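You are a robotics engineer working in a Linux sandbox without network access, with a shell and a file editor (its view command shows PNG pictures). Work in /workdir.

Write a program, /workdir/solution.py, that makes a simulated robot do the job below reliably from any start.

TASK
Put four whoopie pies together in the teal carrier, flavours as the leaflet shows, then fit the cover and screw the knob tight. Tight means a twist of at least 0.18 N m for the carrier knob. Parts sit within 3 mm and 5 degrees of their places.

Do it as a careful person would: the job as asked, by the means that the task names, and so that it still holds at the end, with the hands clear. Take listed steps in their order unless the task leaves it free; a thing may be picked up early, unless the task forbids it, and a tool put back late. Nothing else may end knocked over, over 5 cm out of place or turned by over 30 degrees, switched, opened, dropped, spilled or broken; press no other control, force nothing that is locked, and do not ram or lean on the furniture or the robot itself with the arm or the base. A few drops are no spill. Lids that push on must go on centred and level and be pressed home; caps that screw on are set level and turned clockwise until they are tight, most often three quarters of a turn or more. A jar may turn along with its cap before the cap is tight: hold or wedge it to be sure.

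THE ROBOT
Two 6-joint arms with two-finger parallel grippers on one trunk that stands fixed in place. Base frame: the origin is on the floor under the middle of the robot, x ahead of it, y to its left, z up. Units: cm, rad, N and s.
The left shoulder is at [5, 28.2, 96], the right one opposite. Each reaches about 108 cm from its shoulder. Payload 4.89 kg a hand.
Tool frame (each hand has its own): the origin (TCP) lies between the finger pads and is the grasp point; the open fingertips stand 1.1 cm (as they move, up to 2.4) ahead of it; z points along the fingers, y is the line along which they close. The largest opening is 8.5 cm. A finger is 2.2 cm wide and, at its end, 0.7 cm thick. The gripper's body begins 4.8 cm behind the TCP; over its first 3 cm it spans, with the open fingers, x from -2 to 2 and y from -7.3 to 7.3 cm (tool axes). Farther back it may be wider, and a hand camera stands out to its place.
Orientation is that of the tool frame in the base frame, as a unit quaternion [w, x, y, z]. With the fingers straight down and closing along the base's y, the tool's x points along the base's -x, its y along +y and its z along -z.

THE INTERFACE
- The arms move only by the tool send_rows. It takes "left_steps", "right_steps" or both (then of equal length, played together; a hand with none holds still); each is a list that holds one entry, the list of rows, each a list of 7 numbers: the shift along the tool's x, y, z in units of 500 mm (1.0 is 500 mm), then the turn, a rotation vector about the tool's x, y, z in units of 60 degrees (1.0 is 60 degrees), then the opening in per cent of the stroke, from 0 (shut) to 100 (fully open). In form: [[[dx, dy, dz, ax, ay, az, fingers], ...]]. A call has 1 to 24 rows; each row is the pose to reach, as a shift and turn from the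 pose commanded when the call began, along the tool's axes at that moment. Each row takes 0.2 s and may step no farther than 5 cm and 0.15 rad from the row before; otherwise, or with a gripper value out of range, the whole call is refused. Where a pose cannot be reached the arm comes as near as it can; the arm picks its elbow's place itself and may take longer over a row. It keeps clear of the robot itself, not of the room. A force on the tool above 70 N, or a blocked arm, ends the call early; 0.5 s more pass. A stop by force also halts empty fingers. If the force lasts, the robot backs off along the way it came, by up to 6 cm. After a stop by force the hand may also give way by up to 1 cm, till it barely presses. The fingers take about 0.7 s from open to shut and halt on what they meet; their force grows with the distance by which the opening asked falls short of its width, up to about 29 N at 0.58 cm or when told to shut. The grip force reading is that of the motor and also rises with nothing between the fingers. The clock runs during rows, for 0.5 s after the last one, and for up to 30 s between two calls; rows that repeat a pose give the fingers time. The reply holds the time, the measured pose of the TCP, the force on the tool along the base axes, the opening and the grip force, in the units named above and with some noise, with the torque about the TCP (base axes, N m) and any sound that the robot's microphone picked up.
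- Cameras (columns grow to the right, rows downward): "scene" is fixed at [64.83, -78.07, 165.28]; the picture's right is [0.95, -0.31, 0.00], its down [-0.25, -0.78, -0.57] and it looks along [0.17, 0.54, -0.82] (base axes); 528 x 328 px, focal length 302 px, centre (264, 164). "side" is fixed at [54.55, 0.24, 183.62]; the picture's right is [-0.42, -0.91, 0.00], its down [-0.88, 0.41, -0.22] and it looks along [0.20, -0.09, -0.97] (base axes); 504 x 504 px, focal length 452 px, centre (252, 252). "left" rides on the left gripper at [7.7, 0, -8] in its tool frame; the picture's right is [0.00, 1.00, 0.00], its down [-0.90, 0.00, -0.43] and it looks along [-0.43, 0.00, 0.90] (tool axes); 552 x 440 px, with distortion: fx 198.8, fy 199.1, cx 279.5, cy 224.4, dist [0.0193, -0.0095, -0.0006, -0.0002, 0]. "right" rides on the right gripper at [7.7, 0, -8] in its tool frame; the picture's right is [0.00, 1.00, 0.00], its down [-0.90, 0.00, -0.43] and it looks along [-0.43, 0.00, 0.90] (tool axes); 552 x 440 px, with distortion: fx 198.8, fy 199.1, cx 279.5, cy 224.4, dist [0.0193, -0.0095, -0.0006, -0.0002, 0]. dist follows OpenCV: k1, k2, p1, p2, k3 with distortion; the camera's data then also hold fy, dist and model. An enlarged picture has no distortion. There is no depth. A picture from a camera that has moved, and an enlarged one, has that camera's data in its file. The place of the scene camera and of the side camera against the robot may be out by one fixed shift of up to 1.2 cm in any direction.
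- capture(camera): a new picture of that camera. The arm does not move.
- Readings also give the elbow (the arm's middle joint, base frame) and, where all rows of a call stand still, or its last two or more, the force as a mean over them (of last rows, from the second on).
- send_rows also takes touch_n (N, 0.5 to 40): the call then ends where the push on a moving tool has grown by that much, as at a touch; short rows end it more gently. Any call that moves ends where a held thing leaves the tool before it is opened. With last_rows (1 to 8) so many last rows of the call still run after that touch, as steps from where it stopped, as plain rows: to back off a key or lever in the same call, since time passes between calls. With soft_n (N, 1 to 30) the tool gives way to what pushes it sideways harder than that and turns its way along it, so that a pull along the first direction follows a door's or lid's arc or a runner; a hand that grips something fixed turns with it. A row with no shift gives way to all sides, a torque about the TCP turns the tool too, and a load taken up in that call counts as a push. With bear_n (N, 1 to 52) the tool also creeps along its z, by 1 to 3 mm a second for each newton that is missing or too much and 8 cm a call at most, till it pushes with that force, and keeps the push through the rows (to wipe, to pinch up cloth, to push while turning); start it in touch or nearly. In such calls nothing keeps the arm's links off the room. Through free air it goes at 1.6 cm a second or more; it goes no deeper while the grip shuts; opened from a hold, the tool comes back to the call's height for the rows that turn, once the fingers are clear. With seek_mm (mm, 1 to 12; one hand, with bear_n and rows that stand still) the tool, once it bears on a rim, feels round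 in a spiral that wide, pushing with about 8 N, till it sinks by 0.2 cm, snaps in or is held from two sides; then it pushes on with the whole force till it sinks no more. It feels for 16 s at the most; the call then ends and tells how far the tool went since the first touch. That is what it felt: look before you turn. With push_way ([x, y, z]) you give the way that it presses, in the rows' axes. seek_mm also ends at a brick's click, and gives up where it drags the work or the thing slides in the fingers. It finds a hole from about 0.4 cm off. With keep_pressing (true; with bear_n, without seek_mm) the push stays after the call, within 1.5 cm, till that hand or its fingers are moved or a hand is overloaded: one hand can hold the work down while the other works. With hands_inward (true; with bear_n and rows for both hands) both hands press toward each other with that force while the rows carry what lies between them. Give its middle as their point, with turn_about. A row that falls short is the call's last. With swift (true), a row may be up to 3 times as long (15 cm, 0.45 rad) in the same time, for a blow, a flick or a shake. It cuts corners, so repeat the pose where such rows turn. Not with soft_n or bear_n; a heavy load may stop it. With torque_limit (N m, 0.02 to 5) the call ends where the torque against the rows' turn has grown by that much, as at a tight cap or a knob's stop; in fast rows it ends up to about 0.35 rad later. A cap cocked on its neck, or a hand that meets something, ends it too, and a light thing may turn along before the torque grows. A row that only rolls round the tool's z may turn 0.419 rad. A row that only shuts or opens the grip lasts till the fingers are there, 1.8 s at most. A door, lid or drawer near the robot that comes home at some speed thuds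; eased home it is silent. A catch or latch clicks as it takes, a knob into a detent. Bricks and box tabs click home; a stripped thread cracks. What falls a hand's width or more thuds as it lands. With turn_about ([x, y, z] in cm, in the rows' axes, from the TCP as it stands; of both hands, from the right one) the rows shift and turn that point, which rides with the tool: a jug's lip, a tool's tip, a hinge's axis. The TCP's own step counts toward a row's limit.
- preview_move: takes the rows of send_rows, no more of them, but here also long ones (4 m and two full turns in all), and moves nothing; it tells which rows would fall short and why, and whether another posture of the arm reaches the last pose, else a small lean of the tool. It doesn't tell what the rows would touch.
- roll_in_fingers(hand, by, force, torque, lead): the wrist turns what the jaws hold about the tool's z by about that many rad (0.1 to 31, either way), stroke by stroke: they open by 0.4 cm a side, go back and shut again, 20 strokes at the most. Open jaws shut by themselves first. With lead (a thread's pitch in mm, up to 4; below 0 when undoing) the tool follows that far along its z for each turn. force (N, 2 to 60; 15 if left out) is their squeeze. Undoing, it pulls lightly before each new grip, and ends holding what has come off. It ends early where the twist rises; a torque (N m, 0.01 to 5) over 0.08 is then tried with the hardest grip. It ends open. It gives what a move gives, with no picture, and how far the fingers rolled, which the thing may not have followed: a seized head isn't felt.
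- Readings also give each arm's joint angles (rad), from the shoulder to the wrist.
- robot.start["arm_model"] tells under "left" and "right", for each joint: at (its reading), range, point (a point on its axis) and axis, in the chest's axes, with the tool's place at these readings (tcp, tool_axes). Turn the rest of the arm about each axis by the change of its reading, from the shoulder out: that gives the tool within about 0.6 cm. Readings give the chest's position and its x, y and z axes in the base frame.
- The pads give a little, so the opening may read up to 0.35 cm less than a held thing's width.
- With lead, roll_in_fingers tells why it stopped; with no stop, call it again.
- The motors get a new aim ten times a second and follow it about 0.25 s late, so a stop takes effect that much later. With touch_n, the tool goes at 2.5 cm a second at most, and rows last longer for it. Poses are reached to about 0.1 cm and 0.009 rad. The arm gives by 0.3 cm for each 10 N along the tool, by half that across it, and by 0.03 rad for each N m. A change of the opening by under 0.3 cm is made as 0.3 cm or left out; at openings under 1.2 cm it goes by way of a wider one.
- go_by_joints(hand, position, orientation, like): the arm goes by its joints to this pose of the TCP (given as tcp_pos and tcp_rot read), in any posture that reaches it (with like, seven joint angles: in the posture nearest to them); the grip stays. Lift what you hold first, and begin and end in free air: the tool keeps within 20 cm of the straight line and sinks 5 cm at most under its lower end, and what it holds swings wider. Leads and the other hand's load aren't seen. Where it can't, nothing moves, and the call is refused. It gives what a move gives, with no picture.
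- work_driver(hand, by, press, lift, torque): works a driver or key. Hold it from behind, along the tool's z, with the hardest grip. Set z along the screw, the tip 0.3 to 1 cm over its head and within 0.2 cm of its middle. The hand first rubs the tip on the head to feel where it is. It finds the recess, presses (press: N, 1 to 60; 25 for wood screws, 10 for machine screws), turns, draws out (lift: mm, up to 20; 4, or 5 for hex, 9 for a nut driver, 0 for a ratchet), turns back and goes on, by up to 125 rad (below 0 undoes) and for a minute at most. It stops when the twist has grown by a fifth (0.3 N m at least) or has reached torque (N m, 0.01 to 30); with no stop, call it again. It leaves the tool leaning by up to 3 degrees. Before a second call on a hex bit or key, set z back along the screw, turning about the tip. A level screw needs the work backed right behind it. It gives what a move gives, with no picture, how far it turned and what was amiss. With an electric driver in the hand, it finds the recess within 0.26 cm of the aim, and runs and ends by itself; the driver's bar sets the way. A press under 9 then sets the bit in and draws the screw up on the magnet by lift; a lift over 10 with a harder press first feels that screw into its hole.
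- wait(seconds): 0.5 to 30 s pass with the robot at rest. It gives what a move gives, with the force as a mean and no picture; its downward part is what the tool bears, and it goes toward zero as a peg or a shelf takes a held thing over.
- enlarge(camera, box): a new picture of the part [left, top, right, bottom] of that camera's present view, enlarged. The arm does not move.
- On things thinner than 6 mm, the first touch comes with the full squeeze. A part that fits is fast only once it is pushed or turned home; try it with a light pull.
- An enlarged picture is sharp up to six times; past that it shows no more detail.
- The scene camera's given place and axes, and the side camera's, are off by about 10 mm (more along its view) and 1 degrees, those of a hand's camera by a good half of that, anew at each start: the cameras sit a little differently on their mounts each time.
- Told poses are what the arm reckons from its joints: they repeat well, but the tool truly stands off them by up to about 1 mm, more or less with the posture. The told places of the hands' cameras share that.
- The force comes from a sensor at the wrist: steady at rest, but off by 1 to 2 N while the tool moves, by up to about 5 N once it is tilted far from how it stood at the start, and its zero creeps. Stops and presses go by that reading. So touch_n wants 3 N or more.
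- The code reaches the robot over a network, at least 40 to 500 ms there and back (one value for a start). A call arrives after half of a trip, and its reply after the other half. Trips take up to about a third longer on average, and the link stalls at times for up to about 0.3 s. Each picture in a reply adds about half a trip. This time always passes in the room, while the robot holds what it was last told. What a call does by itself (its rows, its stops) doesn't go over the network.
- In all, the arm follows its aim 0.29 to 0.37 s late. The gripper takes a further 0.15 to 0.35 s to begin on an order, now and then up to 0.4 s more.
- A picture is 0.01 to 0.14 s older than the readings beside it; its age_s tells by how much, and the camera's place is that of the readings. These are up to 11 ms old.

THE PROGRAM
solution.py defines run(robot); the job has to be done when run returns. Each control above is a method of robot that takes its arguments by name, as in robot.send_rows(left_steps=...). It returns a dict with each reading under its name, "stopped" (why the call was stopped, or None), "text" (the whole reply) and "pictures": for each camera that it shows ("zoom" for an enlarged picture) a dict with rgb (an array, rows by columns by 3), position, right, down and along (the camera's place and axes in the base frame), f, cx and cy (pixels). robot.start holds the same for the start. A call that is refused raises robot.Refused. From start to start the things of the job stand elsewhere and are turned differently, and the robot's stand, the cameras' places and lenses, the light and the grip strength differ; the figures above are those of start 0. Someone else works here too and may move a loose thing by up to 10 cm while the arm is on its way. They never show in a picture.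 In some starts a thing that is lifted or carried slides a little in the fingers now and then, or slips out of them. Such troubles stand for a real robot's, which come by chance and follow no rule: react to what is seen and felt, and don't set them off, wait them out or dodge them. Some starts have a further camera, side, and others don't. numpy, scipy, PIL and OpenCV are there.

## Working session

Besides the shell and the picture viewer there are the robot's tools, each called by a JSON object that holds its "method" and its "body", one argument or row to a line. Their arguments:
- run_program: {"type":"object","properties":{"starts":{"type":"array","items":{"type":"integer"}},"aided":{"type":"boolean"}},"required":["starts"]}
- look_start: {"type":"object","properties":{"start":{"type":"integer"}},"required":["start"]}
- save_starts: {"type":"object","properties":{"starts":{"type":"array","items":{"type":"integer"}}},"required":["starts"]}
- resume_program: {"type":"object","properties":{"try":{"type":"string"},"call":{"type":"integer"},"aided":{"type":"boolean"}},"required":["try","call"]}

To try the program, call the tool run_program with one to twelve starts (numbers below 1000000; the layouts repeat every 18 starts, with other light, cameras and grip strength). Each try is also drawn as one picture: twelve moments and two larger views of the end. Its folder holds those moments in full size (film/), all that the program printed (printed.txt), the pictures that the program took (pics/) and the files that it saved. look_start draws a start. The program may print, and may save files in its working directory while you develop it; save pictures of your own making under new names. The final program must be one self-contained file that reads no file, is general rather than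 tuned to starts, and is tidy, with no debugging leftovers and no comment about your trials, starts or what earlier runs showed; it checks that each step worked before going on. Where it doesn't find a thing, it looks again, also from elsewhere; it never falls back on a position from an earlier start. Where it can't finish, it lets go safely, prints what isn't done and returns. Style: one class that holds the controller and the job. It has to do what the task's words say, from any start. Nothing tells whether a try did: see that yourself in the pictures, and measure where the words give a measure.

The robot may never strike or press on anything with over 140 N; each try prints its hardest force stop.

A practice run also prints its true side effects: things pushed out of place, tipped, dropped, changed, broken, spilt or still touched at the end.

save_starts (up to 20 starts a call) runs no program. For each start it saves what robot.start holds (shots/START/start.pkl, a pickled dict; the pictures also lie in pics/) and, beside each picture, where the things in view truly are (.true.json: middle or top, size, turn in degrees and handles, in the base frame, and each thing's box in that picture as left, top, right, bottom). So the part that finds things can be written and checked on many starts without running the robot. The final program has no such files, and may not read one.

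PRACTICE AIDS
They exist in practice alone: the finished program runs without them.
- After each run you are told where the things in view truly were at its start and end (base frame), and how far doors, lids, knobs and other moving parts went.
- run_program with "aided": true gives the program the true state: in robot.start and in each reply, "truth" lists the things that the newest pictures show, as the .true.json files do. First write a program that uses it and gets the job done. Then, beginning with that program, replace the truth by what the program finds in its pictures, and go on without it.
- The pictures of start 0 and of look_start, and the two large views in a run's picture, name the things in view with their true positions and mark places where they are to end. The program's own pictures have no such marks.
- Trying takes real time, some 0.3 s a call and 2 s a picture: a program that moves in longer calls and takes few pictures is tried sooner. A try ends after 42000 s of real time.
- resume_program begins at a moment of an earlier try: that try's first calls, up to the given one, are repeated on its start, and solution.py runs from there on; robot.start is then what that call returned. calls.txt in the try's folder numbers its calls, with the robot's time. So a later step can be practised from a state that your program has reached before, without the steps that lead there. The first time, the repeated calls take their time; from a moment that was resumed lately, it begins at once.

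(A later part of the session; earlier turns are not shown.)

{"method": "run_program", "body": {
  "starts": [20,21,22,23,24,26,27,28,32,33,36,37],
  "aided": true
}}

```text
start 20: the program ran to its end; ended at 1084 s after 533 calls; force stops 0; side effects: none; picture: runs/020_start20/film.png
truly, at the start (base frame, cm): pie carrier middle [83.5, -11.4, 78.8], turned 83.0 degrees; chocolate cake cap middle [74.8, 9.9, 75.3], turned 169.0 degrees; marshmallow filling middle [81.5, -35.7, 75.0], turned -79.0 degrees; chocolate cake cap middle [76.4, 18.4, 75.3], turned -101.0 degrees; red velvet cake cap middle [66.3, 11.5, 75.3], turned -151.0 degrees; marshmallow filling middle [66.5, -46.7, 75.0], turned -79.0 degrees; red velvet cake cap middle [84.8, 16.8, 75.3], turned -31.0 degrees; chocolate cake cap middle [78.0, 26.8, 75.3], turned -111.0 degrees; mint filling middle [65.0, -38.9, 75.0], turned -79.0 degrees; chocolate cake cap middle [69.5, 28.4, 75.3], turned 39.0 degrees; vanilla cake cap middle [67.9, 19.9, 75.3], turned -71.0 degrees; strawberry filling middle [73.1, -37.3, 75.0], turned -79.0 degrees; vanilla cake cap middle [83.2, 8.3, 75.3], turned 109.0 degrees; carrier cover middle [81.5, -52.3, 78.3], turned -79.0 degrees; carrier knob middle [86.4, 25.2, 75.9], turned -101.0 degrees; cake tray middle [76.4, 18.4, 74.5], turned -101.0 degrees
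truly, at the end (base frame, cm): pie carrier middle [83.6, -11.5, 78.8], turned 83.0 degrees; chocolate cake cap middle [87.3, -16.2, 76.3], turned 163.0 degrees; marshmallow filling middle [79.7, -6.8, 77.8], turned -29.0 degrees; chocolate cake cap middle [87.1, -16.0, 79.4], turned -150.0 degrees; red velvet cake cap middle [78.8, -15.1, 76.3], turned -151.0 degrees; marshmallow filling middle [78.8, -15.2, 77.8], turned -78.0 degrees; red velvet cake cap middle [78.8, -15.3, 79.4], turned -45.0 degrees; chocolate cake cap middle [79.9, -6.8, 76.3], turned -115.0 degrees; mint filling middle [87.2, -16.1, 77.8], turned -83.0 degrees; chocolate cake cap middle [79.7, -6.7, 79.4], turned 5.0 degrees; vanilla cake cap middle [88.3, -7.8, 76.3], turned -72.0 degrees; strawberry filling middle [88.2, -7.8, 77.8], turned -59.0 degrees; vanilla cake cap middle [88.0, -7.7, 79.4], turned 108.0 degrees; carrier cover middle [83.5, -11.5, 78.5], turned -84.0 degrees; carrier knob middle [83.6, -11.5, 83.9], turned -116.0 degrees; filling tray middle [77.3, -48.2, 74.5], turned -79.0 degrees
Stopped: the knob does not run down tight. Not done: 0 of the 12 pie layers, the knob.

start 21: the program ran to its end; ended at 1339 s after 578 calls; force stops 0; side effects: none; picture: runs/020_start21/film.png
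truly, at the start (base frame, cm): pie carrier middle [82.8, -12.9, 78.8], turned -79.0 degrees; chocolate cake cap middle [82.4, 10.2, 75.3], turned -176.0 degrees; marshmallow filling middle [91.6, -37.7, 75.0], turned -97.0 degrees; chocolate cake cap middle [81.8, 18.8, 75.3], turned -86.0 degrees; red velvet cake cap middle [73.8, 9.6, 75.3], turned -136.0 degrees; marshmallow filling middle [74.0, -43.7, 75.0], turned -97.0 degrees; red velvet cake cap middle [90.3, 19.5, 75.3], turned -16.0 degrees; chocolate cake cap middle [81.1, 27.4, 75.3], turned -96.0 degrees; mint filling middle [74.9, -35.7, 75.0], turned -97.0 degrees; chocolate cake cap middle [72.5, 26.7, 75.3], turned 54.0 degrees; vanilla cake cap middle [73.2, 18.2, 75.3], turned -56.0 degrees; strawberry filling middle [83.2, -36.7, 75.0], turned -97.0 degrees; vanilla cake cap middle [91.0, 10.9, 75.3], turned 124.0 degrees; carrier cover middle [86.7, -53.5, 78.3], turned -97.0 degrees; carrier knob middle [89.7, 28.1, 75.9], turned -86.0 degrees; cake tray middle [81.8, 18.8, 74.5], turned -86.0 degrees
truly, at the end (base frame, cm): pie carrier middle [82.9, -12.8, 78.8], turned -79.0 degrees; chocolate cake cap middle [87.9, -16.2, 76.3], turned -85.0 degrees; marshmallow filling middle [77.9, -9.4, 77.8], turned -132.0 degrees; chocolate cake cap middle [77.9, -9.3, 79.4], turned -104.0 degrees; red velvet cake cap middle [79.6, -17.7, 76.3], turned -125.0 degrees; marshmallow filling middle [79.6, -17.6, 77.8], turned -86.0 degrees; red velvet cake cap middle [79.5, -17.7, 79.4], turned 15.0 degrees; chocolate cake cap middle [78.0, -9.4, 76.3], turned -87.0 degrees; mint filling middle [87.8, -16.1, 77.8], turned -97.0 degrees; chocolate cake cap middle [87.8, -16.2, 79.4], turned 33.0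 degrees; vanilla cake cap middle [86.3, -7.8, 76.3], turned -40.0 degrees; strawberry filling middle [86.3, -7.8, 77.8], turned -42.0 degrees; vanilla cake cap middle [86.3, -7.8, 79.4], turned 135.0 degrees; carrier cover middle [82.9, -12.8, 78.5], turned -87.0 degrees; carrier knob middle [82.9, -12.8, 83.9], turned -92.0 degrees; filling tray middle [83.8, -48.4, 74.5], turned -97.0 degrees
Stopped: the knob does not run down tight. Not done: 0 of the 12 pie layers, the knob.

start 22: the program ran to its end; ended at 1184 s after 575 calls; force stops 0; side effects: none; picture: runs/020_start22/film.png
truly, at the start (base frame, cm): pie carrier middle [88.1, -12.2, 78.8], turned -101.0 degrees; chocolate cake cap middle [81.3, 10.7, 75.3], turned 173.0 degrees; marshmallow filling middle [93.0, -32.4, 75.0], turned -94.0 degrees; chocolate cake cap middle [82.3, 19.2, 75.3], turned -97.0 degrees; red velvet cake cap middle [72.7, 11.7, 75.3], turned -147.0 degrees; marshmallow filling middle [75.7, -39.3, 75.0], turned -94.0 degrees; red velvet cake cap middle [90.8, 18.2, 75.3], turned -27.0 degrees; chocolate cake cap middle [83.4, 27.7, 75.3], turned -107.0 degrees; mint filling middle [76.3, -31.3, 75.0], turned -94.0 degrees; chocolate cake cap middle [74.8, 28.8, 75.3], turned 43.0 degrees; vanilla cake cap middle [73.8, 20.3, 75.3], turned -67.0 degrees; strawberry filling middle [84.6, -31.8, 75.0], turned -94.0 degrees; vanilla cake cap middle [89.8, 9.6, 75.3], turned 113.0 degrees; carrier cover middle [88.9, -48.4, 78.3], turned -94.0 degrees; carrier knob middle [91.9, 26.7, 75.9], turned -97.0 degrees
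truly, at the end (base frame, cm): pie carrier middle [88.0, -12.1, 78.8], turned -99.0 degrees; chocolate cake cap middle [91.5, -17.1, 76.3], turned -178.0 degrees; marshmallow filling middle [84.5, -7.2, 77.8], turned -143.0 degrees; chocolate cake cap middle [91.4, -17.0, 79.4], turned -91.0 degrees; red velvet cake cap middle [83.1, -15.6, 76.3], turned -131.0 degrees; marshmallow filling middle [83.0, -15.6, 77.8], turned -73.0 degrees; red velvet cake cap middle [83.0, -15.7, 79.4], turned 16.0 degrees; chocolate cake cap middle [84.5, -7.2, 76.3], turned -170.0 degrees; mint filling middle [91.4, -17.1, 77.8], turned -105.0 degrees; chocolate cake cap middle [84.4, -7.2, 79.4], turned 51.0 degrees; vanilla cake cap middle [92.9, -8.7, 76.3], turned -121.0 degrees; strawberry filling middle [92.8, -8.7, 77.8], turned -63.0 degrees; vanilla cake cap middle [92.7, -8.7, 79.4], turned 119.0 degrees; carrier cover middle [88.0, -12.2, 78.5], turned -102.0 degrees; carrier knob middle [88.0, -12.1, 83.9], turned -114.0 degrees; filling tray middle [85.8, -43.4, 74.5], turned -94.0 degrees
Stopped: the knob does not run down tight. Not done: 0 of the 12 pie layers, the knob.

start 23: the program ran to its end; ended at 1086 s after 541 calls; force stops 0; side effects: none; picture: runs/020_start23/film.png
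truly, at the start (base frame, cm): pie carrier middle [81.0, -13.7, 78.8], turned -89.0 degrees; chocolate cake cap middle [77.9, 4.1, 75.3], turned -180.0 degrees; marshmallow filling middle [81.9, -31.7, 75.0], turned -84.0 degrees; chocolate cake cap middle [77.8, 12.7, 75.3], turned -90.0 degrees; red velvet cake cap middle [69.3, 4.0, 75.3], turned -140.0 degrees; marshmallow filling middle [66.0, -41.4, 75.0], turned -84.0 degrees; red velvet cake cap middle [86.4, 12.7, 75.3], turned -20.0 degrees; chocolate cake cap middle [77.8, 21.3, 75.3], turned -100.0 degrees; mint filling middle [65.2, -33.4, 75.0], turned -84.0 degrees; chocolate cake cap middle [69.2, 21.2, 75.3], turned 50.0 degrees; vanilla cake cap middle [69.2, 12.6, 75.3], turned -60.0 degrees; strawberry filling middle [73.4, -32.6, 75.0], turned -84.0 degrees; vanilla cake cap middle [86.5, 4.1, 75.3], turned 120.0 degrees; carrier cover middle [80.5, -48.2, 78.3], turned -84.0 degrees; carrier knob middle [86.4, 21.3, 75.9], turned -90.0 degrees; filling tray middle [76.7, -43.8, 74.5], turned -84.0 degrees
truly, at the end (base frame, cm): pie carrier middle [81.0, -13.4, 78.8], turned -83.0 degrees; chocolate cake cap middle [85.8, -17.0, 76.3], turned -173.0 degrees; marshmallow filling middle [76.2, -9.7, 77.8], turned -128.0 degrees; chocolate cake cap middle [76.2, -9.6, 79.4], turned -108.0 degrees; red velvet cake cap middle [77.4, -18.2, 76.3], turned -132.0 degrees; marshmallow filling middle [77.3, -18.2, 77.8], turned -76.0 degrees; red velvet cake cap middle [77.2, -18.2, 79.4], turned 13.0 degrees; chocolate cake cap middle [76.2, -9.7, 76.3], turned -96.0 degrees; mint filling middle [85.8, -17.0, 77.8], turned -77.0 degrees; chocolate cake cap middle [85.8, -16.9, 79.4], turned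 26.0 degrees; vanilla cake cap middle [84.8, -8.6, 76.3], turned -54.0 degrees; strawberry filling middle [84.7, -8.6, 77.8], turned -48.0 degrees; vanilla cake cap middle [84.6, -8.7, 79.4], turned 136.0 degrees; carrier cover middle [80.9, -13.4, 78.5], turned -77.0 degrees; carrier knob middle [81.0, -13.4, 83.9], turned -115.0 degrees; filling tray middle [76.7, -43.8, 74.5], turned -84.0 degrees
Stopped: the knob does not run down tight. Not done: 0 of the 12 pie layers, the knob.

start 24: the program ran to its end; ended at 1136 s after 576 calls; force stops 0; side effects: none; picture: runs/020_start24/film.png
truly, at the start (base frame, cm): pie carrier middle [90.1, -17.4, 78.8], turned -100.0 degrees; chocolate cake cap middle [83.6, 9.2, 75.3], turned -166.0 degrees; marshmallow filling middle [91.6, -37.3, 75.0], turned -89.0 degrees; chocolate cake cap middle [81.5, 17.5, 75.3], turned -76.0 degrees; red velvet cake cap middle [75.2, 7.1, 75.3], turned -126.0 degrees; marshmallow filling middle [74.9, -45.7, 75.0], turned -89.0 degrees; red velvet cake cap middle [89.9, 19.6, 75.3], turned -6.0 degrees; chocolate cake cap middle [79.5, 25.9, 75.3], turned -86.0 degrees; mint filling middle [74.8, -37.7, 75.0], turned -89.0 degrees; chocolate cake cap middle [71.1, 23.9, 75.3], turned 64.0 degrees; vanilla cake cap middle [73.2, 15.5, 75.3], turned -46.0 degrees; strawberry filling middle [83.1, -37.5, 75.0], turned -89.0 degrees; vanilla cake cap middle [91.9, 11.2, 75.3], turned 134.0 degrees; carrier cover middle [88.8, -53.7, 78.3], turned -89.0 degrees; carrier knob middle [87.8, 27.9, 75.9], turned -76.0 degrees; filling tray middle [85.3, -49.0, 74.5], turned -89.0 degrees
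truly, at the end (base frame, cm): pie carrier middle [90.1, -17.3, 78.8], turned -101.0 degrees; chocolate cake cap middle [93.4, -22.1, 76.6], turned -98.0 degrees; marshmallow filling middle [86.1, -12.6, 78.0], turned -142.0 degrees; chocolate cake cap middle [86.5, -12.5, 79.5], turned -117.0 degrees; red velvet cake cap middle [84.5, -21.2, 76.5], turned -127.0 degrees; marshmallow filling middle [85.2, -21.2, 78.0], turned -93.0 degrees; red velvet cake cap middle [85.8, -21.0, 79.4], turned -1.0 degrees; chocolate cake cap middle [86.0, -12.6, 76.5], turned -98.0 degrees; mint filling middle [90.7, -23.3, 77.3], turned -104.0 degrees; chocolate cake cap middle [88.9, -24.3, 77.7], turned -12.0 degrees; vanilla cake cap middle [94.2, -14.1, 76.4], turned -41.0 degrees; strawberry filling middle [94.2, -14.2, 78.0], turned -56.0 degrees; vanilla cake cap middle [94.4, -14.3, 79.5], turned 134.0 degrees; carrier cover middle [90.1, -17.3, 78.5], turned -100.0 degrees; carrier knob middle [90.1, -17.3, 83.9], turned -87.0 degrees; filling tray middle [85.3, -49.0, 74.5], turned -89.0 degrees
Stopped: the knob does not run down tight. Not done: 0 of the 12 pie layers, the knob.

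start 26: the program ran to its end; ended at 1282 s after 766 calls; force stops 0; side effects: none; picture: runs/020_start26/film.png
truly, at the start (base frame, cm): pie carrier middle [85.1, -10.6, 78.8], turned -93.0 degrees; chocolate cake cap middle [81.6, 15.9, 75.3], turned 173.0 degrees; marshmallow filling middle [91.9, -32.7, 75.0], turned -94.0 degrees; chocolate cake cap middle [82.7, 24.4, 75.3], turned -97.0 degrees; red velvet cake cap middle [73.0, 16.9, 75.3], turned -147.0 degrees; marshmallow filling middle [74.6, -39.6, 75.0], turned -94.0 degrees; red velvet cake cap middle [91.2, 23.3, 75.3], turned -27.0 degrees; chocolate cake cap middle [83.7, 32.9, 75.3], turned -107.0 degrees; mint filling middle [75.1, -31.6, 75.0], turned -94.0 degrees; chocolate cake cap middle [75.2, 34.0, 75.3], turned 43.0 degrees; vanilla cake cap middle [74.1, 25.5, 75.3], turned -67.0 degrees; strawberry filling middle [83.4, -32.1, 75.0], turned -94.0 degrees; vanilla cake cap middle [90.1, 14.8, 75.3], turned 113.0 degrees; carrier cover middle [87.7, -48.8, 78.3], turned -94.0 degrees; carrier knob middle [92.3, 31.8, 75.9], turned -97.0 degrees; cake tray middle [82.7, 24.4, 74.5], turned -97.0 degrees
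truly, at the end (base frame, cm): pie carrier middle [85.1, -10.6, 78.8], turned -93.0 degrees; chocolate cake cap middle [89.1, -15.1, 76.3], turned 172.0 degrees; marshmallow filling middle [81.0, -6.2, 77.8], turned -135.0 degrees; chocolate cake cap middle [89.0, -15.0, 79.4], turned -137.0 degrees; red velvet cake cap middle [80.6, -14.6, 76.3], turned -147.0 degrees; marshmallow filling middle [80.6, -14.7, 77.8], turned -86.0 degrees; red velvet cake cap middle [80.6, -14.7, 79.4], turned -21.0 degrees; chocolate cake cap middle [81.1, -6.2, 76.3], turned -106.0 degrees; mint filling middle [89.0, -15.1, 77.8], turned -94.0 degrees; chocolate cake cap middle [80.9, -6.2, 79.4], turned 10.0 degrees; vanilla cake cap middle [89.5, -6.7, 76.3], turned -71.0 degrees; strawberry filling middle [89.4, -6.6, 77.8], turned -59.0 degrees; vanilla cake cap middle [89.4, -6.6, 79.4], turned 111.0 degrees; carrier cover middle [85.1, -10.6, 78.5], turned -99.0 degrees; carrier knob middle [80.4, 16.6, 75.9], turned -105.0 degrees; filling tray middle [84.6, -43.7, 74.5], turned -94.0 degrees
Stopped: the white knob cannot be brought to its place. Not done: 0 of the 12 pie layers, the knob.

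start 27: the program ran to its end; ended at 1157 s after 594 calls; force stops 0; side effects: none; picture: runs/020_start27/film.png
truly, at the start (base frame, cm): pie carrier middle [78.4, -12.0, 78.8], turned -106.0 degrees; chocolate cake cap middle [81.6, 8.4, 75.3], turned 178.0 degrees; marshmallow filling middle [81.6, -33.0, 75.0], turned -92.0 degrees; chocolate cake cap middle [81.9, 16.9, 75.3], turned -92.0 degrees; red velvet cake cap middle [73.0, 8.7, 75.3], turned -142.0 degrees; marshmallow filling middle [64.5, -40.3, 75.0], turned -92.0 degrees; red velvet cake cap middle [90.5, 16.6, 75.3], turned -22.0 degrees; chocolate cake cap middle [82.2, 25.5, 75.3], turned -102.0 degrees; mint filling middle [64.8, -32.3, 75.0], turned -92.0 degrees; chocolate cake cap middle [73.6, 25.8, 75.3], turned 48.0 degrees; vanilla cake cap middle [73.3, 17.3, 75.3], turned -62.0 degrees; strawberry filling middle [73.1, -32.7, 75.0], turned -92.0 degrees; vanilla cake cap middle [90.2, 8.0, 75.3], turned 118.0 degrees; carrier cover middle [77.8, -49.2, 78.3], turned -92.0 degrees; carrier knob middle [90.8, 25.2, 75.9], turned -92.0 degrees; cake tray middle [81.9, 16.9, 74.5], turned -92.0 degrees
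truly, at the end (base frame, cm): pie carrier middle [78.5, -12.0, 78.8], turned -106.0 degrees; chocolate cake cap middle [81.4, -17.3, 76.3], turned 158.0 degrees; marshmallow filling middle [75.5, -6.8, 77.8], turned -148.0 degrees; chocolate cake cap middle [75.5, -6.7, 79.4], turned -137.0 degrees; red velvet cake cap middle [73.3, -14.9, 76.3], turned -141.0 degrees; marshmallow filling middle [73.3, -14.9, 77.8], turned -92.0 degrees; red velvet cake cap middle [73.2, -14.9, 79.4], turned -22.0 degrees; chocolate cake cap middle [75.5, -6.8, 76.3], turned -119.0 degrees; mint filling middle [81.4, -17.3, 77.8], turned -108.0 degrees; chocolate cake cap middle [81.3, -17.3, 79.4], turned 1.0 degrees; vanilla cake cap middle [83.8, -9.1, 76.3], turned -63.0 degrees; strawberry filling middle [83.7, -9.1, 77.8], turned -58.0 degrees; vanilla cake cap middle [83.6, -9.2, 79.4], turned 118.0 degrees; carrier cover middle [78.5, -12.0, 78.5], turned -107.0 degrees; carrier knob middle [78.5, -12.0, 83.9], turned -107.0 degrees; filling tray middle [74.6, -44.2, 74.5], turned -92.0 degrees
Stopped: the knob does not run down tight. Not done: 0 of the 12 pie layers, the knob.

start 28: the program ran to its end; ended at 1127 s after 557 calls; force stops 0; side effects: none; picture: runs/020_start28/film.png
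truly, at the start (base frame, cm): pie carrier middle [79.8, -16.4, 78.8], turned -99.0 degrees; chocolate cake cap middle [74.9, 7.7, 75.3], turned 164.0 degrees; marshmallow filling middle [84.5, -35.2, 75.0], turned -87.0 degrees; chocolate cake cap middle [77.2, 16.0, 75.3], turned -106.0 degrees; red velvet cake cap middle [66.6, 10.0, 75.3], turned -156.0 degrees; marshmallow filling middle [68.1, -44.0, 75.0], turned -87.0 degrees; red velvet cake cap middle [85.5, 13.7, 75.3], turned -36.0 degrees; chocolate cake cap middle [79.5, 24.2, 75.3], turned -116.0 degrees; mint filling middle [67.7, -36.0, 75.0], turned -87.0 degrees; chocolate cake cap middle [71.2, 26.6, 75.3], turned 34.0 degrees; vanilla cake cap middle [68.9, 18.3, 75.3], turned -76.0 degrees; strawberry filling middle [76.0, -35.6, 75.0], turned -87.0 degrees; vanilla cake cap middle [83.2, 5.4, 75.3], turned 104.0 degrees; carrier cover middle [82.2, -51.6, 78.3], turned -87.0 degrees; carrier knob middle [87.8, 21.9, 75.9], turned -106.0 degrees; cake tray middle [77.2, 16.0, 74.5], turned -106.0 degrees
truly, at the end (base frame, cm): pie carrier middle [79.7, -16.3, 78.8], turned -97.0 degrees; chocolate cake cap middle [83.4, -21.1, 76.3], turned 161.0 degrees; marshmallow filling middle [75.9, -11.6, 77.8], turned -137.0 degrees; chocolate cake cap middle [83.5, -21.1, 79.4], turned -138.0 degrees; red velvet cake cap middle [75.0, -20.0, 76.3], turned -155.0 degrees; marshmallow filling middle [75.0, -20.0, 77.8], turned -86.0 degrees; red velvet cake cap middle [74.9, -19.9, 79.4], turned -43.0 degrees; chocolate cake cap middle [76.0, -11.5, 76.3], turned -119.0 degrees; mint filling middle [83.4, -21.1, 77.8], turned -91.0 degrees; chocolate cake cap middle [75.9, -11.5, 79.4], turned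 -3.0 degrees; vanilla cake cap middle [84.4, -12.7, 76.3], turned -73.0 degrees; strawberry filling middle [84.4, -12.6, 77.8], turned -60.0 degrees; vanilla cake cap middle [84.3, -12.6, 79.4], turned 107.0 degrees; carrier cover middle [79.7, -16.3, 78.5], turned -95.0 degrees; carrier knob middle [79.7, -16.3, 83.9], turned -119.0 degrees; filling tray middle [78.5, -47.0, 74.5], turned -87.0 degrees
Stopped: the knob does not run down tight. Not done: 0 of the 12 pie layers, the knob.

start 32: the program ran to its end; ended at 1148 s after 514 calls; force stops 0; side effects: none; picture: runs/020_start32/film.png
truly, at the start (base frame, cm): pie carrier middle [77.2, -14.5, 78.8], turned -87.0 degrees; chocolate cake cap middle [74.6, 10.5, 75.3], turned 169.0 degrees; marshmallow filling middle [82.1, -31.6, 75.0], turned -89.0 degrees; chocolate cake cap middle [76.1, 18.9, 75.3], turned -101.0 degrees; red velvet cake cap middle [66.1, 12.1, 75.3], turned -151.0 degrees; marshmallow filling middle [65.5, -39.9, 75.0], turned -89.0 degrees; red velvet cake cap middle [84.6, 17.3, 75.3], turned -31.0 degrees; chocolate cake cap middle [77.7, 27.4, 75.3], turned -111.0 degrees; mint filling middle [65.3, -31.9, 75.0], turned -89.0 degrees; chocolate cake cap middle [69.3, 29.0, 75.3], turned 39.0 degrees; vanilla cake cap middle [67.7, 20.5, 75.3], turned -71.0 degrees; strawberry filling middle [73.6, -31.8, 75.0], turned -89.0 degrees; vanilla cake cap middle [83.0, 8.9, 75.3], turned 109.0 degrees; carrier cover middle [79.3, -48.0, 78.3], turned -89.0 degrees; carrier knob middle [86.2, 25.8, 75.9], turned -101.0 degrees; cake tray middle [76.1, 18.9, 74.5], turned -101.0 degrees
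truly, at the end (base frame, cm): pie carrier middle [77.2, -14.4, 78.8], turned -88.0 degrees; chocolate cake cap middle [81.6, -18.5, 76.3], turned 169.0 degrees; marshmallow filling middle [72.8, -10.4, 77.8], turned -135.0 degrees; chocolate cake cap middle [81.5, -18.4, 79.4], turned -145.0 degrees; red velvet cake cap middle [73.2, -18.8, 76.3], turned -151.0 degrees; marshmallow filling middle [73.1, -18.7, 77.8], turned -90.0 degrees; red velvet cake cap middle [73.1, -18.8, 79.4], turned -19.0 degrees; chocolate cake cap middle [72.9, -10.3, 76.3], turned -110.0 degrees; mint filling middle [81.6, -18.5, 77.8], turned -89.0 degrees; chocolate cake cap middle [72.8, -10.4, 79.4], turned 10.0 degrees; vanilla cake cap middle [81.3, -10.0, 76.3], turned -71.0 degrees; strawberry filling middle [81.2, -9.9, 77.8], turned -54.0 degrees; vanilla cake cap middle [81.2, -9.9, 79.4], turned 119.0 degrees; carrier cover middle [77.2, -14.4, 78.5], turned -89.0 degrees; carrier knob middle [77.2, -14.4, 83.9], turned -116.0 degrees; filling tray middle [75.8, -43.2, 74.5], turned -89.0 degrees
Stopped: the knob does not run down tight. Not done: 0 of the 12 pie layers, the knob.

start 33: the program ran to its end; ended at 639 s after 355 calls; force stops 0; side effects: none; picture: runs/020_start33/film.png
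truly, at the start (base frame, cm): pie carrier middle [81.7, -13.4, 78.8], turned -91.0 degrees; chocolate cake cap middle [81.6, 6.3, 75.3], turned -173.0 degrees; marshmallow filling middle [80.6, -30.9, 75.0], turned -89.0 degrees; chocolate cake cap middle [80.6, 14.8, 75.3], turned -83.0 degrees; red velvet cake cap middle [73.1, 5.2, 75.3], turned -133.0 degrees; marshmallow filling middle [64.0, -39.2, 75.0], turned -89.0 degrees; red velvet cake cap middle [89.2, 15.8, 75.3], turned -13.0 degrees; chocolate cake cap middle [79.6, 23.3, 75.3], turned -93.0 degrees; mint filling middle [63.8, -31.3, 75.0], turned -89.0 degrees; chocolate cake cap middle [71.1, 22.3, 75.3], turned 57.0 degrees; vanilla cake cap middle [72.1, 13.8, 75.3], turned -53.0 degrees; strawberry filling middle [72.1, -31.1, 75.0], turned -89.0 degrees; vanilla cake cap middle [90.2, 7.3, 75.3], turned 127.0 degrees; carrier cover middle [77.9, -47.2, 78.3], turned -89.0 degrees; carrier knob middle [88.1, 24.4, 75.9], turned -83.0 degrees; filling tray middle [74.4, -42.5, 74.5], turned -89.0 degrees
truly, at the end (base frame, cm): pie carrier middle [81.7, -13.4, 78.8], turned -91.0 degrees; chocolate cake cap middle [85.9, -17.7, 76.3], turned -170.0 degrees; marshmallow filling middle [77.5, -9.1, 77.8], turned -134.0 degrees; chocolate cake cap middle [80.6, 14.8, 75.3], turned -83.0 degrees; red velvet cake cap middle [77.4, -17.5, 76.3], turned -134.0 degrees; marshmallow filling middle [77.4, -17.5, 77.8], turned -88.0 degrees; red velvet cake cap middle [81.2, 10.5, 76.1], turned -12.0 degrees; chocolate cake cap middle [77.6, -9.1, 76.3], turned -94.0 degrees; mint filling middle [85.8, -17.7, 77.8], turned -89.0 degrees; chocolate cake cap middle [71.1, 22.3, 75.3], turned 57.0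 degrees; vanilla cake cap middle [86.1, -9.2, 76.3], turned -53.0 degrees; strawberry filling middle [86.0, -9.2, 77.8], turned -53.0 degrees; vanilla cake cap middle [90.2, 7.3, 75.3], turned 127.0 degrees; carrier cover middle [77.9, -47.2, 78.3], turned -89.0 degrees; carrier knob middle [88.1, 24.4, 75.9], turned -83.0 degrees; filling tray middle [74.4, -42.5, 74.5], turned -89.0 degrees
Stopped: no red velvet top can be found. Not done: 4 of the 12 pie layers, the cover, the knob.

start 36: the program ran to its end; ended at 1354 s after 587 calls; force stops 0; side effects: none; picture: runs/020_start36/film.png
truly, at the start (base frame, cm): pie carrier middle [88.3, -14.3, 78.8], turned -91.0 degrees; chocolate cake cap middle [86.5, 8.5, 75.3], turned -162.0 degrees; marshmallow filling middle [87.4, -36.5, 75.0], turned -77.0 degrees; chocolate cake cap middle [83.8, 16.6, 75.3], turned -72.0 degrees; red velvet cake cap middle [78.3, 5.7, 75.3], turned -122.0 degrees; marshmallow filling middle [72.7, -48.0, 75.0], turned -77.0 degrees; red velvet cake cap middle [91.9, 19.3, 75.3], turned -2.0 degrees; chocolate cake cap middle [81.0, 24.8, 75.3], turned -82.0 degrees; mint filling middle [71.0, -40.2, 75.0], turned -77.0 degrees; chocolate cake cap middle [72.9, 22.1, 75.3], turned 68.0 degrees; vanilla cake cap middle [75.6, 13.9, 75.3], turned -42.0 degrees; strawberry filling middle [79.1, -38.4, 75.0], turned -77.0 degrees; vanilla cake cap middle [94.6, 11.2, 75.3], turned 138.0 degrees; carrier cover middle [87.9, -53.1, 78.3], turned -77.0 degrees; carrier knob middle [89.2, 27.5, 75.9], turned -72.0 degrees; filling tray middle [83.5, -49.1, 74.5], turned -77.0 degrees
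truly, at the end (base frame, cm): pie carrier middle [88.2, -14.2, 78.8], turned -93.0 degrees; chocolate cake cap middle [92.1, -18.6, 76.3], turned -166.0 degrees; marshmallow filling middle [84.0, -9.6, 77.8], turned -29.0 degrees; chocolate cake cap middle [84.0, -9.5, 79.4], turned -107.0 degrees; red velvet cake cap middle [83.7, -18.1, 76.3], turned -117.0 degrees; marshmallow filling middle [83.7, -18.1, 77.8], turned -83.0 degrees; red velvet cake cap middle [83.6, -18.1, 79.4], turned 4.0 degrees; chocolate cake cap middle [84.1, -9.6, 76.3], turned -81.0 degrees; mint filling middle [92.0, -18.6, 77.8], turned -77.0 degrees; chocolate cake cap middle [92.0, -18.6, 79.4], turned 22.0 degrees; vanilla cake cap middle [92.7, -10.1, 76.3], turned -28.0 degrees; strawberry filling middle [92.6, -10.1, 77.8], turned -54.0 degrees; vanilla cake cap middle [92.5, -10.0, 79.4], turned 141.0 degrees; carrier cover middle [88.1, -14.1, 78.5], turned -78.0 degrees; carrier knob middle [88.2, -14.2, 83.9], turned -87.0 degrees; filling tray middle [83.5, -49.1, 74.5], turned -77.0 degrees
Stopped: the knob does not run down tight. Not done: 0 of the 12 pie layers, the knob.

start 37: the program ran to its end; ended at 1245 s after 621 calls; force stops 0; side effects: none; picture: runs/020_start37/film.png
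truly, at the start (base frame, cm): pie carrier middle [84.8, -7.7, 78.8], turned -96.0 degrees; chocolate cake cap middle [74.5, 14.4, 75.3], turned 174.0 degrees; marshmallow filling middle [85.7, -30.2, 75.0], turned -97.0 degrees; chocolate cake cap middle [75.4, 23.0, 75.3], turned -96.0 degrees; red velvet cake cap middle [65.9, 15.4, 75.3], turned -146.0 degrees; marshmallow filling middle [68.1, -36.3, 75.0], turned -97.0 degrees; red velvet cake cap middle [84.0, 22.0, 75.3], turned -26.0 degrees; chocolate cake cap middle [76.3, 31.5, 75.3], turned -106.0 degrees; mint filling middle [69.0, -28.3, 75.0], turned -97.0 degrees; chocolate cake cap middle [67.8, 32.5, 75.3], turned 44.0 degrees; vanilla cake cap middle [66.9, 23.9, 75.3], turned -66.0 degrees; strawberry filling middle [77.2, -29.3, 75.0], turned -97.0 degrees; vanilla cake cap middle [83.0, 13.5, 75.3], turned 114.0 degrees; carrier cover middle [80.7, -46.1, 78.3], turned -97.0 degrees; carrier knob middle [84.9, 30.6, 75.9], turned -96.0 degrees; cake tray middle [75.4, 23.0, 74.5], turned -96.0 degrees
truly, at the end (base frame, cm): pie carrier middle [84.8, -7.7, 78.8], turned -97.0 degrees; chocolate cake cap middle [88.5, -12.4, 76.3], turned 168.0 degrees; marshmallow filling middle [81.1, -2.9, 77.8], turned -103.0 degrees; chocolate cake cap middle [88.4, -12.3, 79.4], turned -132.0 degrees; red velvet cake cap middle [80.1, -11.4, 76.3], turned -147.0 degrees; marshmallow filling middle [80.1, -11.3, 77.8], turned -103.0 degrees; red velvet cake cap middle [80.0, -11.3, 79.4], turned -16.0 degrees; chocolate cake cap middle [81.1, -2.9, 76.3], turned -151.0 degrees; mint filling middle [88.4, -12.4, 77.8], turned -138.0 degrees; chocolate cake cap middle [81.1, -2.8, 79.4], turned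 9.0 degrees; vanilla cake cap middle [89.5, -4.0, 76.3], turned -68.0 degrees; strawberry filling middle [89.7, -3.9, 77.8], turned -97.0 degrees; vanilla cake cap middle [89.5, -3.9, 79.4], turned 111.0 degrees; carrier cover middle [84.7, -7.6, 78.5], turned -103.0 degrees; carrier knob middle [84.8, -7.7, 83.9], turned -109.0 degrees; filling tray middle [77.9, -40.9, 74.5], turned -97.0 degrees
Stopped: the knob does not run down tight. Not done: 0 of the 12 pie layers, the knob.
```

```bash
cd /workdir; for s in 20 21 22 23 36; do echo == $s; grep -A22 " tighten t" runs/020_start$s/log.txt | grep -v TRUTH | cut -c1-200; done
```

```text
== 20
 tighten t 840.60
      ! call 486 t 910.80   [83.59, -11.45, 86.93] gap 4.89 0.00 F [1.90, 0.30, 0.90] T [-0.05, 0.28, 0.00] 18.15
      ! call 487 t 979.10   [83.55, -11.43, 86.75] gap 4.89 0.00 F [0.50, 0.60, 0.90] T [-0.10, 0.08, -0.01] 15.71
      ! call 488 t 1015.60 the twist at the wrist rose to the torque asked for  [83.56, -11.44, 86.73] gap 4.89 0.00 F [0.60, 0.80, 1.10] T [-0.11, 0.08, -0.02] 3.51
      ! call 494 t 1025.40   [83.57, -11.46, 86.73] gap 3.33 33.70 F [-2.60, -0.70, 14.10] T [-0.19, 0.15, 0.07] 
      ! call 495 t 1026.50 stopped in row 3 (right hand): the torque grew by the amount asked; the commanded pose is   [83.57, -11.46, 86.73] gap 3.33 33.60 F [0.90, 0.70, 2.20] T [-0.02, 0.21, -0.31]
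  twist -> = -0.38
      ! call 500 t 1034.50   [83.57, -11.46, 86.74] gap 3.33 33.80 F [-1.70, -0.30, 15.40] T [-0.39, 0.25, 0.08] 
      ! call 501 t 1035.60 stopped in row 3 (right hand): the torque grew by the amount asked; the commanded pose is   [83.58, -11.46, 86.73] gap 3.33 33.30 F [1.00, 0.70, 2.70] T [-0.09, 0.12, -0.37]
  twist -> = -0.45
      ! call 507 t 1045.20   [83.58, -11.47, 86.75] gap 3.28 33.30 F [-1.50, -0.50, 15.40] T [-0.31, 0.20, 0.02] 
      ! call 508 t 1046.30 stopped in row 3 (right hand): the torque grew by the amount asked; the commanded pose is   [83.58, -11.47, 86.74] gap 3.28 34.10 F [0.40, 0.60, 2.60] T [0.18, 0.18, -0.36] 
  twist -> = -0.38
      ! call 513 t 1054.80   [83.58, -11.47, 86.74] gap 3.28 33.40 F [-2.50, -0.80, 15.70] T [0.15, 0.31, -0.02] 
      ! call 514 t 1055.90 stopped in row 3 (right hand): the torque grew by the amount asked; the commanded pose is   [83.58, -11.46, 86.74] gap 3.28 32.90 F [1.60, 1.90, 2.30] T [-0.11, 0.18, -0.40]
  twist -> = -0.38
      ! call 519 t 1064.00   [83.58, -11.46, 86.74] gap 3.28 34.20 F [-2.40, 0.50, 16.00] T [-0.10, 0.27, 0.04] 
      ! call 520 t 1065.10 stopped in row 3 (right hand): the torque grew by the amount asked; the commanded pose is   [83.59, -11.45, 86.73] gap 3.28 33.60 F [1.00, 1.40, 1.40] T [0.08, 0.12, -0.38] 
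  twist -> = -0.42
      ! call 526 t 1074.50   [83.59, -11.46, 86.73] gap 3.28 34.50 F [-2.90, -0.90, 14.50] T [-0.02, 0.21, 0.01] 
      ! call 527 t 1075.70 stopped in row 3 (right hand): the torque grew by the amount asked; the commanded pose is   [83.62, -11.45, 86.70] gap 3.28 33.70 F [0.90, 0.30, 2.60] T [-0.17, 0.10, -0.40]
  twist -> = -0.41
END t 1083.20 calls 531 pics 116 real 1432.72
== 21
 tighten t 1067.10
      ! call 528 t 1136.80   [82.84, -12.80, 86.87] gap 5.04 0.00 F [-0.10, -0.20, -0.50] T [0.02, -0.04, 0.04] 18.15
      ! call 529 t 1207.30   [82.66, -12.86, 86.68] gap 5.04 0.10 F [0.10, -0.30, 0.20] T [0.02, 0.00, 0.05] 15.71
      ! call 530 t 1246.50 the twist at the wrist rose to the torque asked for  [82.82, -12.71, 86.59] gap 4.99 0.00 F [0.00, -0.60, 0.40] T [0.07, 0.00, 0.05] 4.00
      ! call 536 t 1257.60   [82.84, -12.72, 86.60] gap 3.35 21.30 F [-3.10, -2.40, 16.20] T [-0.14, 0.03, 0.00] 
      ! call 537 t 1260.10 stopped in row 6 (right hand): the torque grew by the amount asked; the commanded pose is   [82.87, -12.73, 86.47] gap 3.28 20.90 F [0.60, -1.70, 0.20] T [0.11, -0.02, -0.24
  twist -> = -0.24
      ! call 543 t 1271.20   [82.88, -12.70, 86.50] gap 3.35 21.20 F [-2.30, -1.70, 13.50] T [0.18, 0.15, -0.04] 
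      ! call 544 t 1273.70 stopped in row 6 (right hand): the torque grew by the amount asked; the commanded pose is   [82.96, -12.69, 86.37] gap 3.28 19.20 F [0.00, 0.30, 0.70] T [0.04, -0.07, -0.24]
  twist -> = -0.20
      ! call 550 t 1285.50   [82.96, -12.65, 86.37] gap 3.35 20.60 F [-3.60, -2.00, 15.30] T [-0.05, 0.13, -0.02] 
      ! call 551 t 1287.90 stopped in row 5 (right hand): the torque grew by the amount asked; the commanded pose is   [83.05, -12.66, 86.25] gap 3.28 19.60 F [1.10, -0.20, 0.40] T [-0.10, 0.10, -0.22
  twist -> = -0.20
      ! call 557 t 1298.60   [83.05, -12.65, 86.26] gap 3.35 20.60 F [-4.30, -1.50, 16.40] T [-0.03, 0.08, 0.01] 
      ! call 558 t 1301.10 stopped in row 5 (right hand): the torque grew by the amount asked; the commanded pose is   [83.15, -12.67, 86.17] gap 3.28 20.30 F [-0.30, -0.60, 1.40] T [-0.20, -0.05, -0.
  twist -> = -0.22
      ! call 564 t 1312.30   [83.19, -12.66, 86.17] gap 3.35 21.20 F [-4.70, -1.10, 15.40] T [-0.05, 0.09, 0.00] 
      ! call 565 t 1315.60 stopped in row 6 (right hand): the torque grew by the amount asked; the commanded pose is   [83.26, -12.68, 86.02] gap 3.28 21.20 F [-1.30, 0.40, 0.80] T [-0.10, -0.03, -0.1
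  twist -> = -0.14
      ! call 571 t 1326.70   [83.27, -12.63, 85.97] gap 3.35 20.40 F [-4.50, -0.20, 15.00] T [-0.03, 0.11, -0.04] 
      ! call 572 t 1329.40 stopped in row 6 (right hand): the torque grew by the amount asked; the commanded pose is   [83.36, -12.65, 85.83] gap 3.28 19.30 F [-1.30, -0.40, 0.90] T [0.29, 0.03, -0.15
  twist -> = -0.11
END t 1338.20 calls 576 pics 117 real 1724.36
== 22
 tighten t 939.30
      ! call 528 t 1010.00   [88.07, -12.14, 86.90] gap 5.00 0.00 F [-1.10, 0.10, 0.20] T [-0.02, -0.14, 0.01] 18.15
      ! call 529 t 1077.80   [88.06, -12.07, 86.70] gap 5.00 0.00 F [-1.40, 0.40, 0.00] T [-0.06, -0.20, 0.03] 15.71
      ! call 530 t 1116.00 the twist at the wrist rose to the torque asked for  [88.01, -12.11, 86.68] gap 5.00 0.00 F [-1.40, 0.10, 0.50] T [0.00, -0.18, 0.02] 3.93
      ! call 536 t 1125.90   [88.01, -12.16, 86.66] gap 3.31 25.90 F [-3.40, -1.40, 14.30] T [-0.08, -0.08, -0.01] 
      ! call 537 t 1126.90 stopped in row 3 (right hand): the torque grew by the amount asked; the commanded pose is   [88.01, -12.15, 86.65] gap 3.31 24.90 F [0.20, 0.40, 1.50] T [-0.06, -0.19, -0.29
  twist -> = -0.28
      ! call 542 t 1135.10   [88.00, -12.15, 86.65] gap 3.28 25.70 F [-3.80, -0.10, 15.30] T [-0.03, -0.13, 0.09] 
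      ! call 543 t 1136.10 stopped in row 3 (right hand): the torque grew by the amount asked; the commanded pose is   [88.01, -12.15, 86.64] gap 3.31 25.70 F [-0.50, 0.70, 1.90] T [0.00, -0.17, -0.32
  twist -> = -0.41
      ! call 548 t 1144.20   [88.00, -12.15, 86.64] gap 3.28 25.90 F [-4.60, -0.30, 15.80] T [-0.09, -0.09, 0.03] 
      ! call 549 t 1145.30 stopped in row 3 (right hand): the torque grew by the amount asked; the commanded pose is   [88.02, -12.14, 86.63] gap 3.31 25.90 F [-1.20, 0.60, 1.60] T [-0.06, -0.17, -0.3
  twist -> = -0.34
      ! call 555 t 1154.80   [88.04, -12.15, 86.63] gap 3.28 25.70 F [-4.50, -1.60, 15.10] T [0.13, 0.00, -0.01] 
      ! call 556 t 1155.80 stopped in row 3 (right hand): the torque grew by the amount asked; the commanded pose is   [88.05, -12.15, 86.62] gap 3.31 25.70 F [-1.00, 0.50, 1.60] T [-0.01, -0.17, -0.3
  twist -> = -0.31
      ! call 561 t 1163.90   [88.05, -12.14, 86.62] gap 3.28 25.30 F [-3.80, -0.50, 14.90] T [0.13, -0.04, 0.03] 
      ! call 562 t 1165.00 stopped in row 3 (right hand): the torque grew by the amount asked; the commanded pose is   [88.04, -12.14, 86.60] gap 3.31 25.80 F [-0.30, 0.60, 1.80] T [-0.02, -0.14, -0.3
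  twist -> = -0.35
      ! call 567 t 1173.10   [88.04, -12.14, 86.60] gap 3.28 25.40 F [-4.50, -1.20, 16.30] T [-0.09, -0.02, 0.04] 
      ! call 568 t 1174.20 stopped in row 3 (right hand): the torque grew by the amount asked; the commanded pose is   [88.05, -12.13, 86.60] gap 3.31 25.50 F [-0.50, 0.70, 0.90] T [-0.12, -0.16, -0.3
  twist -> = -0.34
END t 1183.20 calls 573 pics 117 real 1566.46
== 23
 tighten t 839.00
      ! call 496 t 909.30   [80.94, -13.71, 86.93] gap 4.99 0.10 F [0.60, -0.10, 0.70] T [0.01, 0.12, 0.01] 18.15
      ! call 497 t 980.30   [81.11, -13.67, 86.67] gap 4.97 0.10 F [0.40, 0.00, 0.70] T [-0.01, 0.07, 0.02] 15.71
      ! call 498 t 1020.60 the twist at the wrist rose to the torque asked for  [80.98, -13.62, 86.62] gap 4.97 0.10 F [0.30, -0.10, 0.60] T [0.00, 0.06, 0.03] 3.93
      ! call 504 t 1030.40   [81.00, -13.58, 86.61] gap 3.29 44.70 F [-3.60, -1.10, 16.80] T [0.34, 0.40, -0.01] 
      ! call 505 t 1031.40 stopped in row 3 (right hand): the torque grew by the amount asked; the commanded pose is   [81.00, -13.58, 86.61] gap 3.29 44.70 F [1.00, 1.90, 1.50] T [-0.63, -0.14, -0.23
  twist -> = -0.22
      ! call 510 t 1039.60   [80.99, -13.59, 86.60] gap 3.29 44.10 F [-2.90, -2.00, 16.40] T [0.34, 0.53, -0.08] 
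      ! call 511 t 1040.60 stopped in row 3 (right hand): the torque grew by the amount asked; the commanded pose is   [80.99, -13.59, 86.60] gap 3.29 44.70 F [0.20, 0.60, 1.80] T [-0.59, -0.04, -0.24
  twist -> = -0.16
      ! call 516 t 1048.80   [80.98, -13.54, 86.59] gap 3.29 44.00 F [-5.00, 0.50, 14.10] T [-0.42, -0.08, 0.18] 
      ! call 517 t 1049.80 stopped in row 3 (right hand): the torque grew by the amount asked; the commanded pose is   [80.98, -13.55, 86.59] gap 3.29 43.90 F [-0.30, 0.60, 2.30] T [0.42, 0.37, -0.49]
  twist -> = -0.67
      ! call 522 t 1058.10   [80.98, -13.53, 86.58] gap 3.29 44.40 F [-3.00, 0.00, 14.90] T [-0.49, 0.04, 0.16] 
      ! call 523 t 1059.10 stopped in row 3 (right hand): the torque grew by the amount asked; the commanded pose is   [80.99, -13.50, 86.59] gap 3.29 44.60 F [1.50, -0.60, 0.70] T [0.08, 0.30, -0.31]
  twist -> = -0.47
      ! call 528 t 1067.30   [80.99, -13.48, 86.57] gap 3.29 44.80 F [-3.40, 0.30, 16.00] T [-0.17, 0.18, 0.15] 
      ! call 529 t 1068.30 stopped in row 3 (right hand): the torque grew by the amount asked; the commanded pose is   [80.99, -13.47, 86.57] gap 3.29 44.50 F [0.90, -1.30, 1.30] T [0.34, 0.33, -0.35]
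  twist -> = -0.50
      ! call 534 t 1077.00   [80.98, -13.45, 86.56] gap 3.29 44.60 F [-2.70, -1.70, 16.20] T [0.39, 0.48, -0.14] 
      ! call 535 t 1078.00 stopped in row 3 (right hand): the torque grew by the amount asked; the commanded pose is   [80.99, -13.45, 86.55] gap 3.29 45.10 F [0.40, 1.20, 1.50] T [-0.44, -0.14, -0.25
  twist -> = -0.11
END t 1085.40 calls 539 pics 122 real 1417.49
== 36
 tighten t 1093.80
      ! call 537 t 1164.20   [88.22, -14.30, 86.80] gap 4.88 0.10 F [-0.20, 1.20, 0.10] T [-0.17, -0.02, 0.00] 18.15
      ! call 538 t 1231.20   [88.25, -14.29, 86.67] gap 4.88 0.00 F [-0.20, 1.20, -0.10] T [-0.18, 0.00, 0.00] 15.71
      ! call 539 t 1268.10 the twist at the wrist rose to the torque asked for  [88.20, -14.28, 86.68] gap 4.88 0.10 F [-0.10, 1.10, 0.10] T [-0.17, -0.01, 0.00] 3.53
      ! call 545 t 1279.50   [88.21, -14.25, 86.69] gap 3.29 37.80 F [-2.50, 0.40, 14.90] T [-0.46, -0.04, 0.10] 
      ! call 546 t 1281.00 stopped in row 3 (right hand): the torque grew by the amount asked; the commanded pose is   [88.20, -14.25, 86.68] gap 3.29 38.00 F [-0.90, 0.70, 2.30] T [0.21, 0.08, -0.27]
  twist -> = -0.37
      ! call 552 t 1292.20   [88.22, -14.23, 86.59] gap 3.29 37.80 F [-3.30, 0.70, 15.10] T [0.08, 0.19, -0.05] 
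      ! call 553 t 1293.70 stopped in row 3 (right hand): the torque grew by the amount asked; the commanded pose is   [88.21, -14.23, 86.59] gap 3.29 38.00 F [-1.90, 1.60, 2.60] T [0.21, 0.08, -0.27]
  twist -> = -0.22
      ! call 559 t 1304.80   [88.21, -14.21, 86.58] gap 3.33 37.60 F [-6.80, 1.20, 15.00] T [-0.35, 0.15, -0.01] 
      ! call 560 t 1306.20 stopped in row 3 (right hand): the torque grew by the amount asked; the commanded pose is   [88.22, -14.20, 86.57] gap 3.29 38.20 F [-0.80, 2.80, 2.10] T [-0.34, -0.13, -0.2
  twist -> = -0.28
      ! call 566 t 1317.70   [88.24, -14.21, 86.55] gap 3.33 36.90 F [-2.00, 0.10, 14.50] T [-0.04, 0.13, -0.10] 
      ! call 567 t 1319.00 stopped in row 3 (right hand): the torque grew by the amount asked; the commanded pose is   [88.26, -14.20, 86.53] gap 3.29 37.20 F [0.60, 2.40, 1.50] T [-0.21, -0.01, -0.34
  twist -> = -0.24
      ! call 572 t 1328.70   [88.25, -14.18, 86.52] gap 3.29 37.70 F [-4.20, 1.40, 15.90] T [-0.36, 0.11, 0.04] 
      ! call 573 t 1329.90 stopped in row 3 (right hand): the torque grew by the amount asked; the commanded pose is   [88.26, -14.17, 86.51] gap 3.29 37.50 F [0.60, 1.30, 0.20] T [-0.57, -0.10, -0.32
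  twist -> = -0.36
      ! call 579 t 1341.10   [88.26, -14.13, 86.42] gap 3.33 37.80 F [-3.10, 0.00, 14.60] T [0.13, 0.17, -0.09] 
      ! call 580 t 1342.50 stopped in row 3 (right hand): the torque grew by the amount asked; the commanded pose is   [88.27, -14.13, 86.42] gap 3.29 38.00 F [-2.00, 2.30, 1.60] T [0.16, 0.03, -0.16]
  twist -> = -0.07
END t 1352.80 calls 585 pics 120 real 1742.17
```

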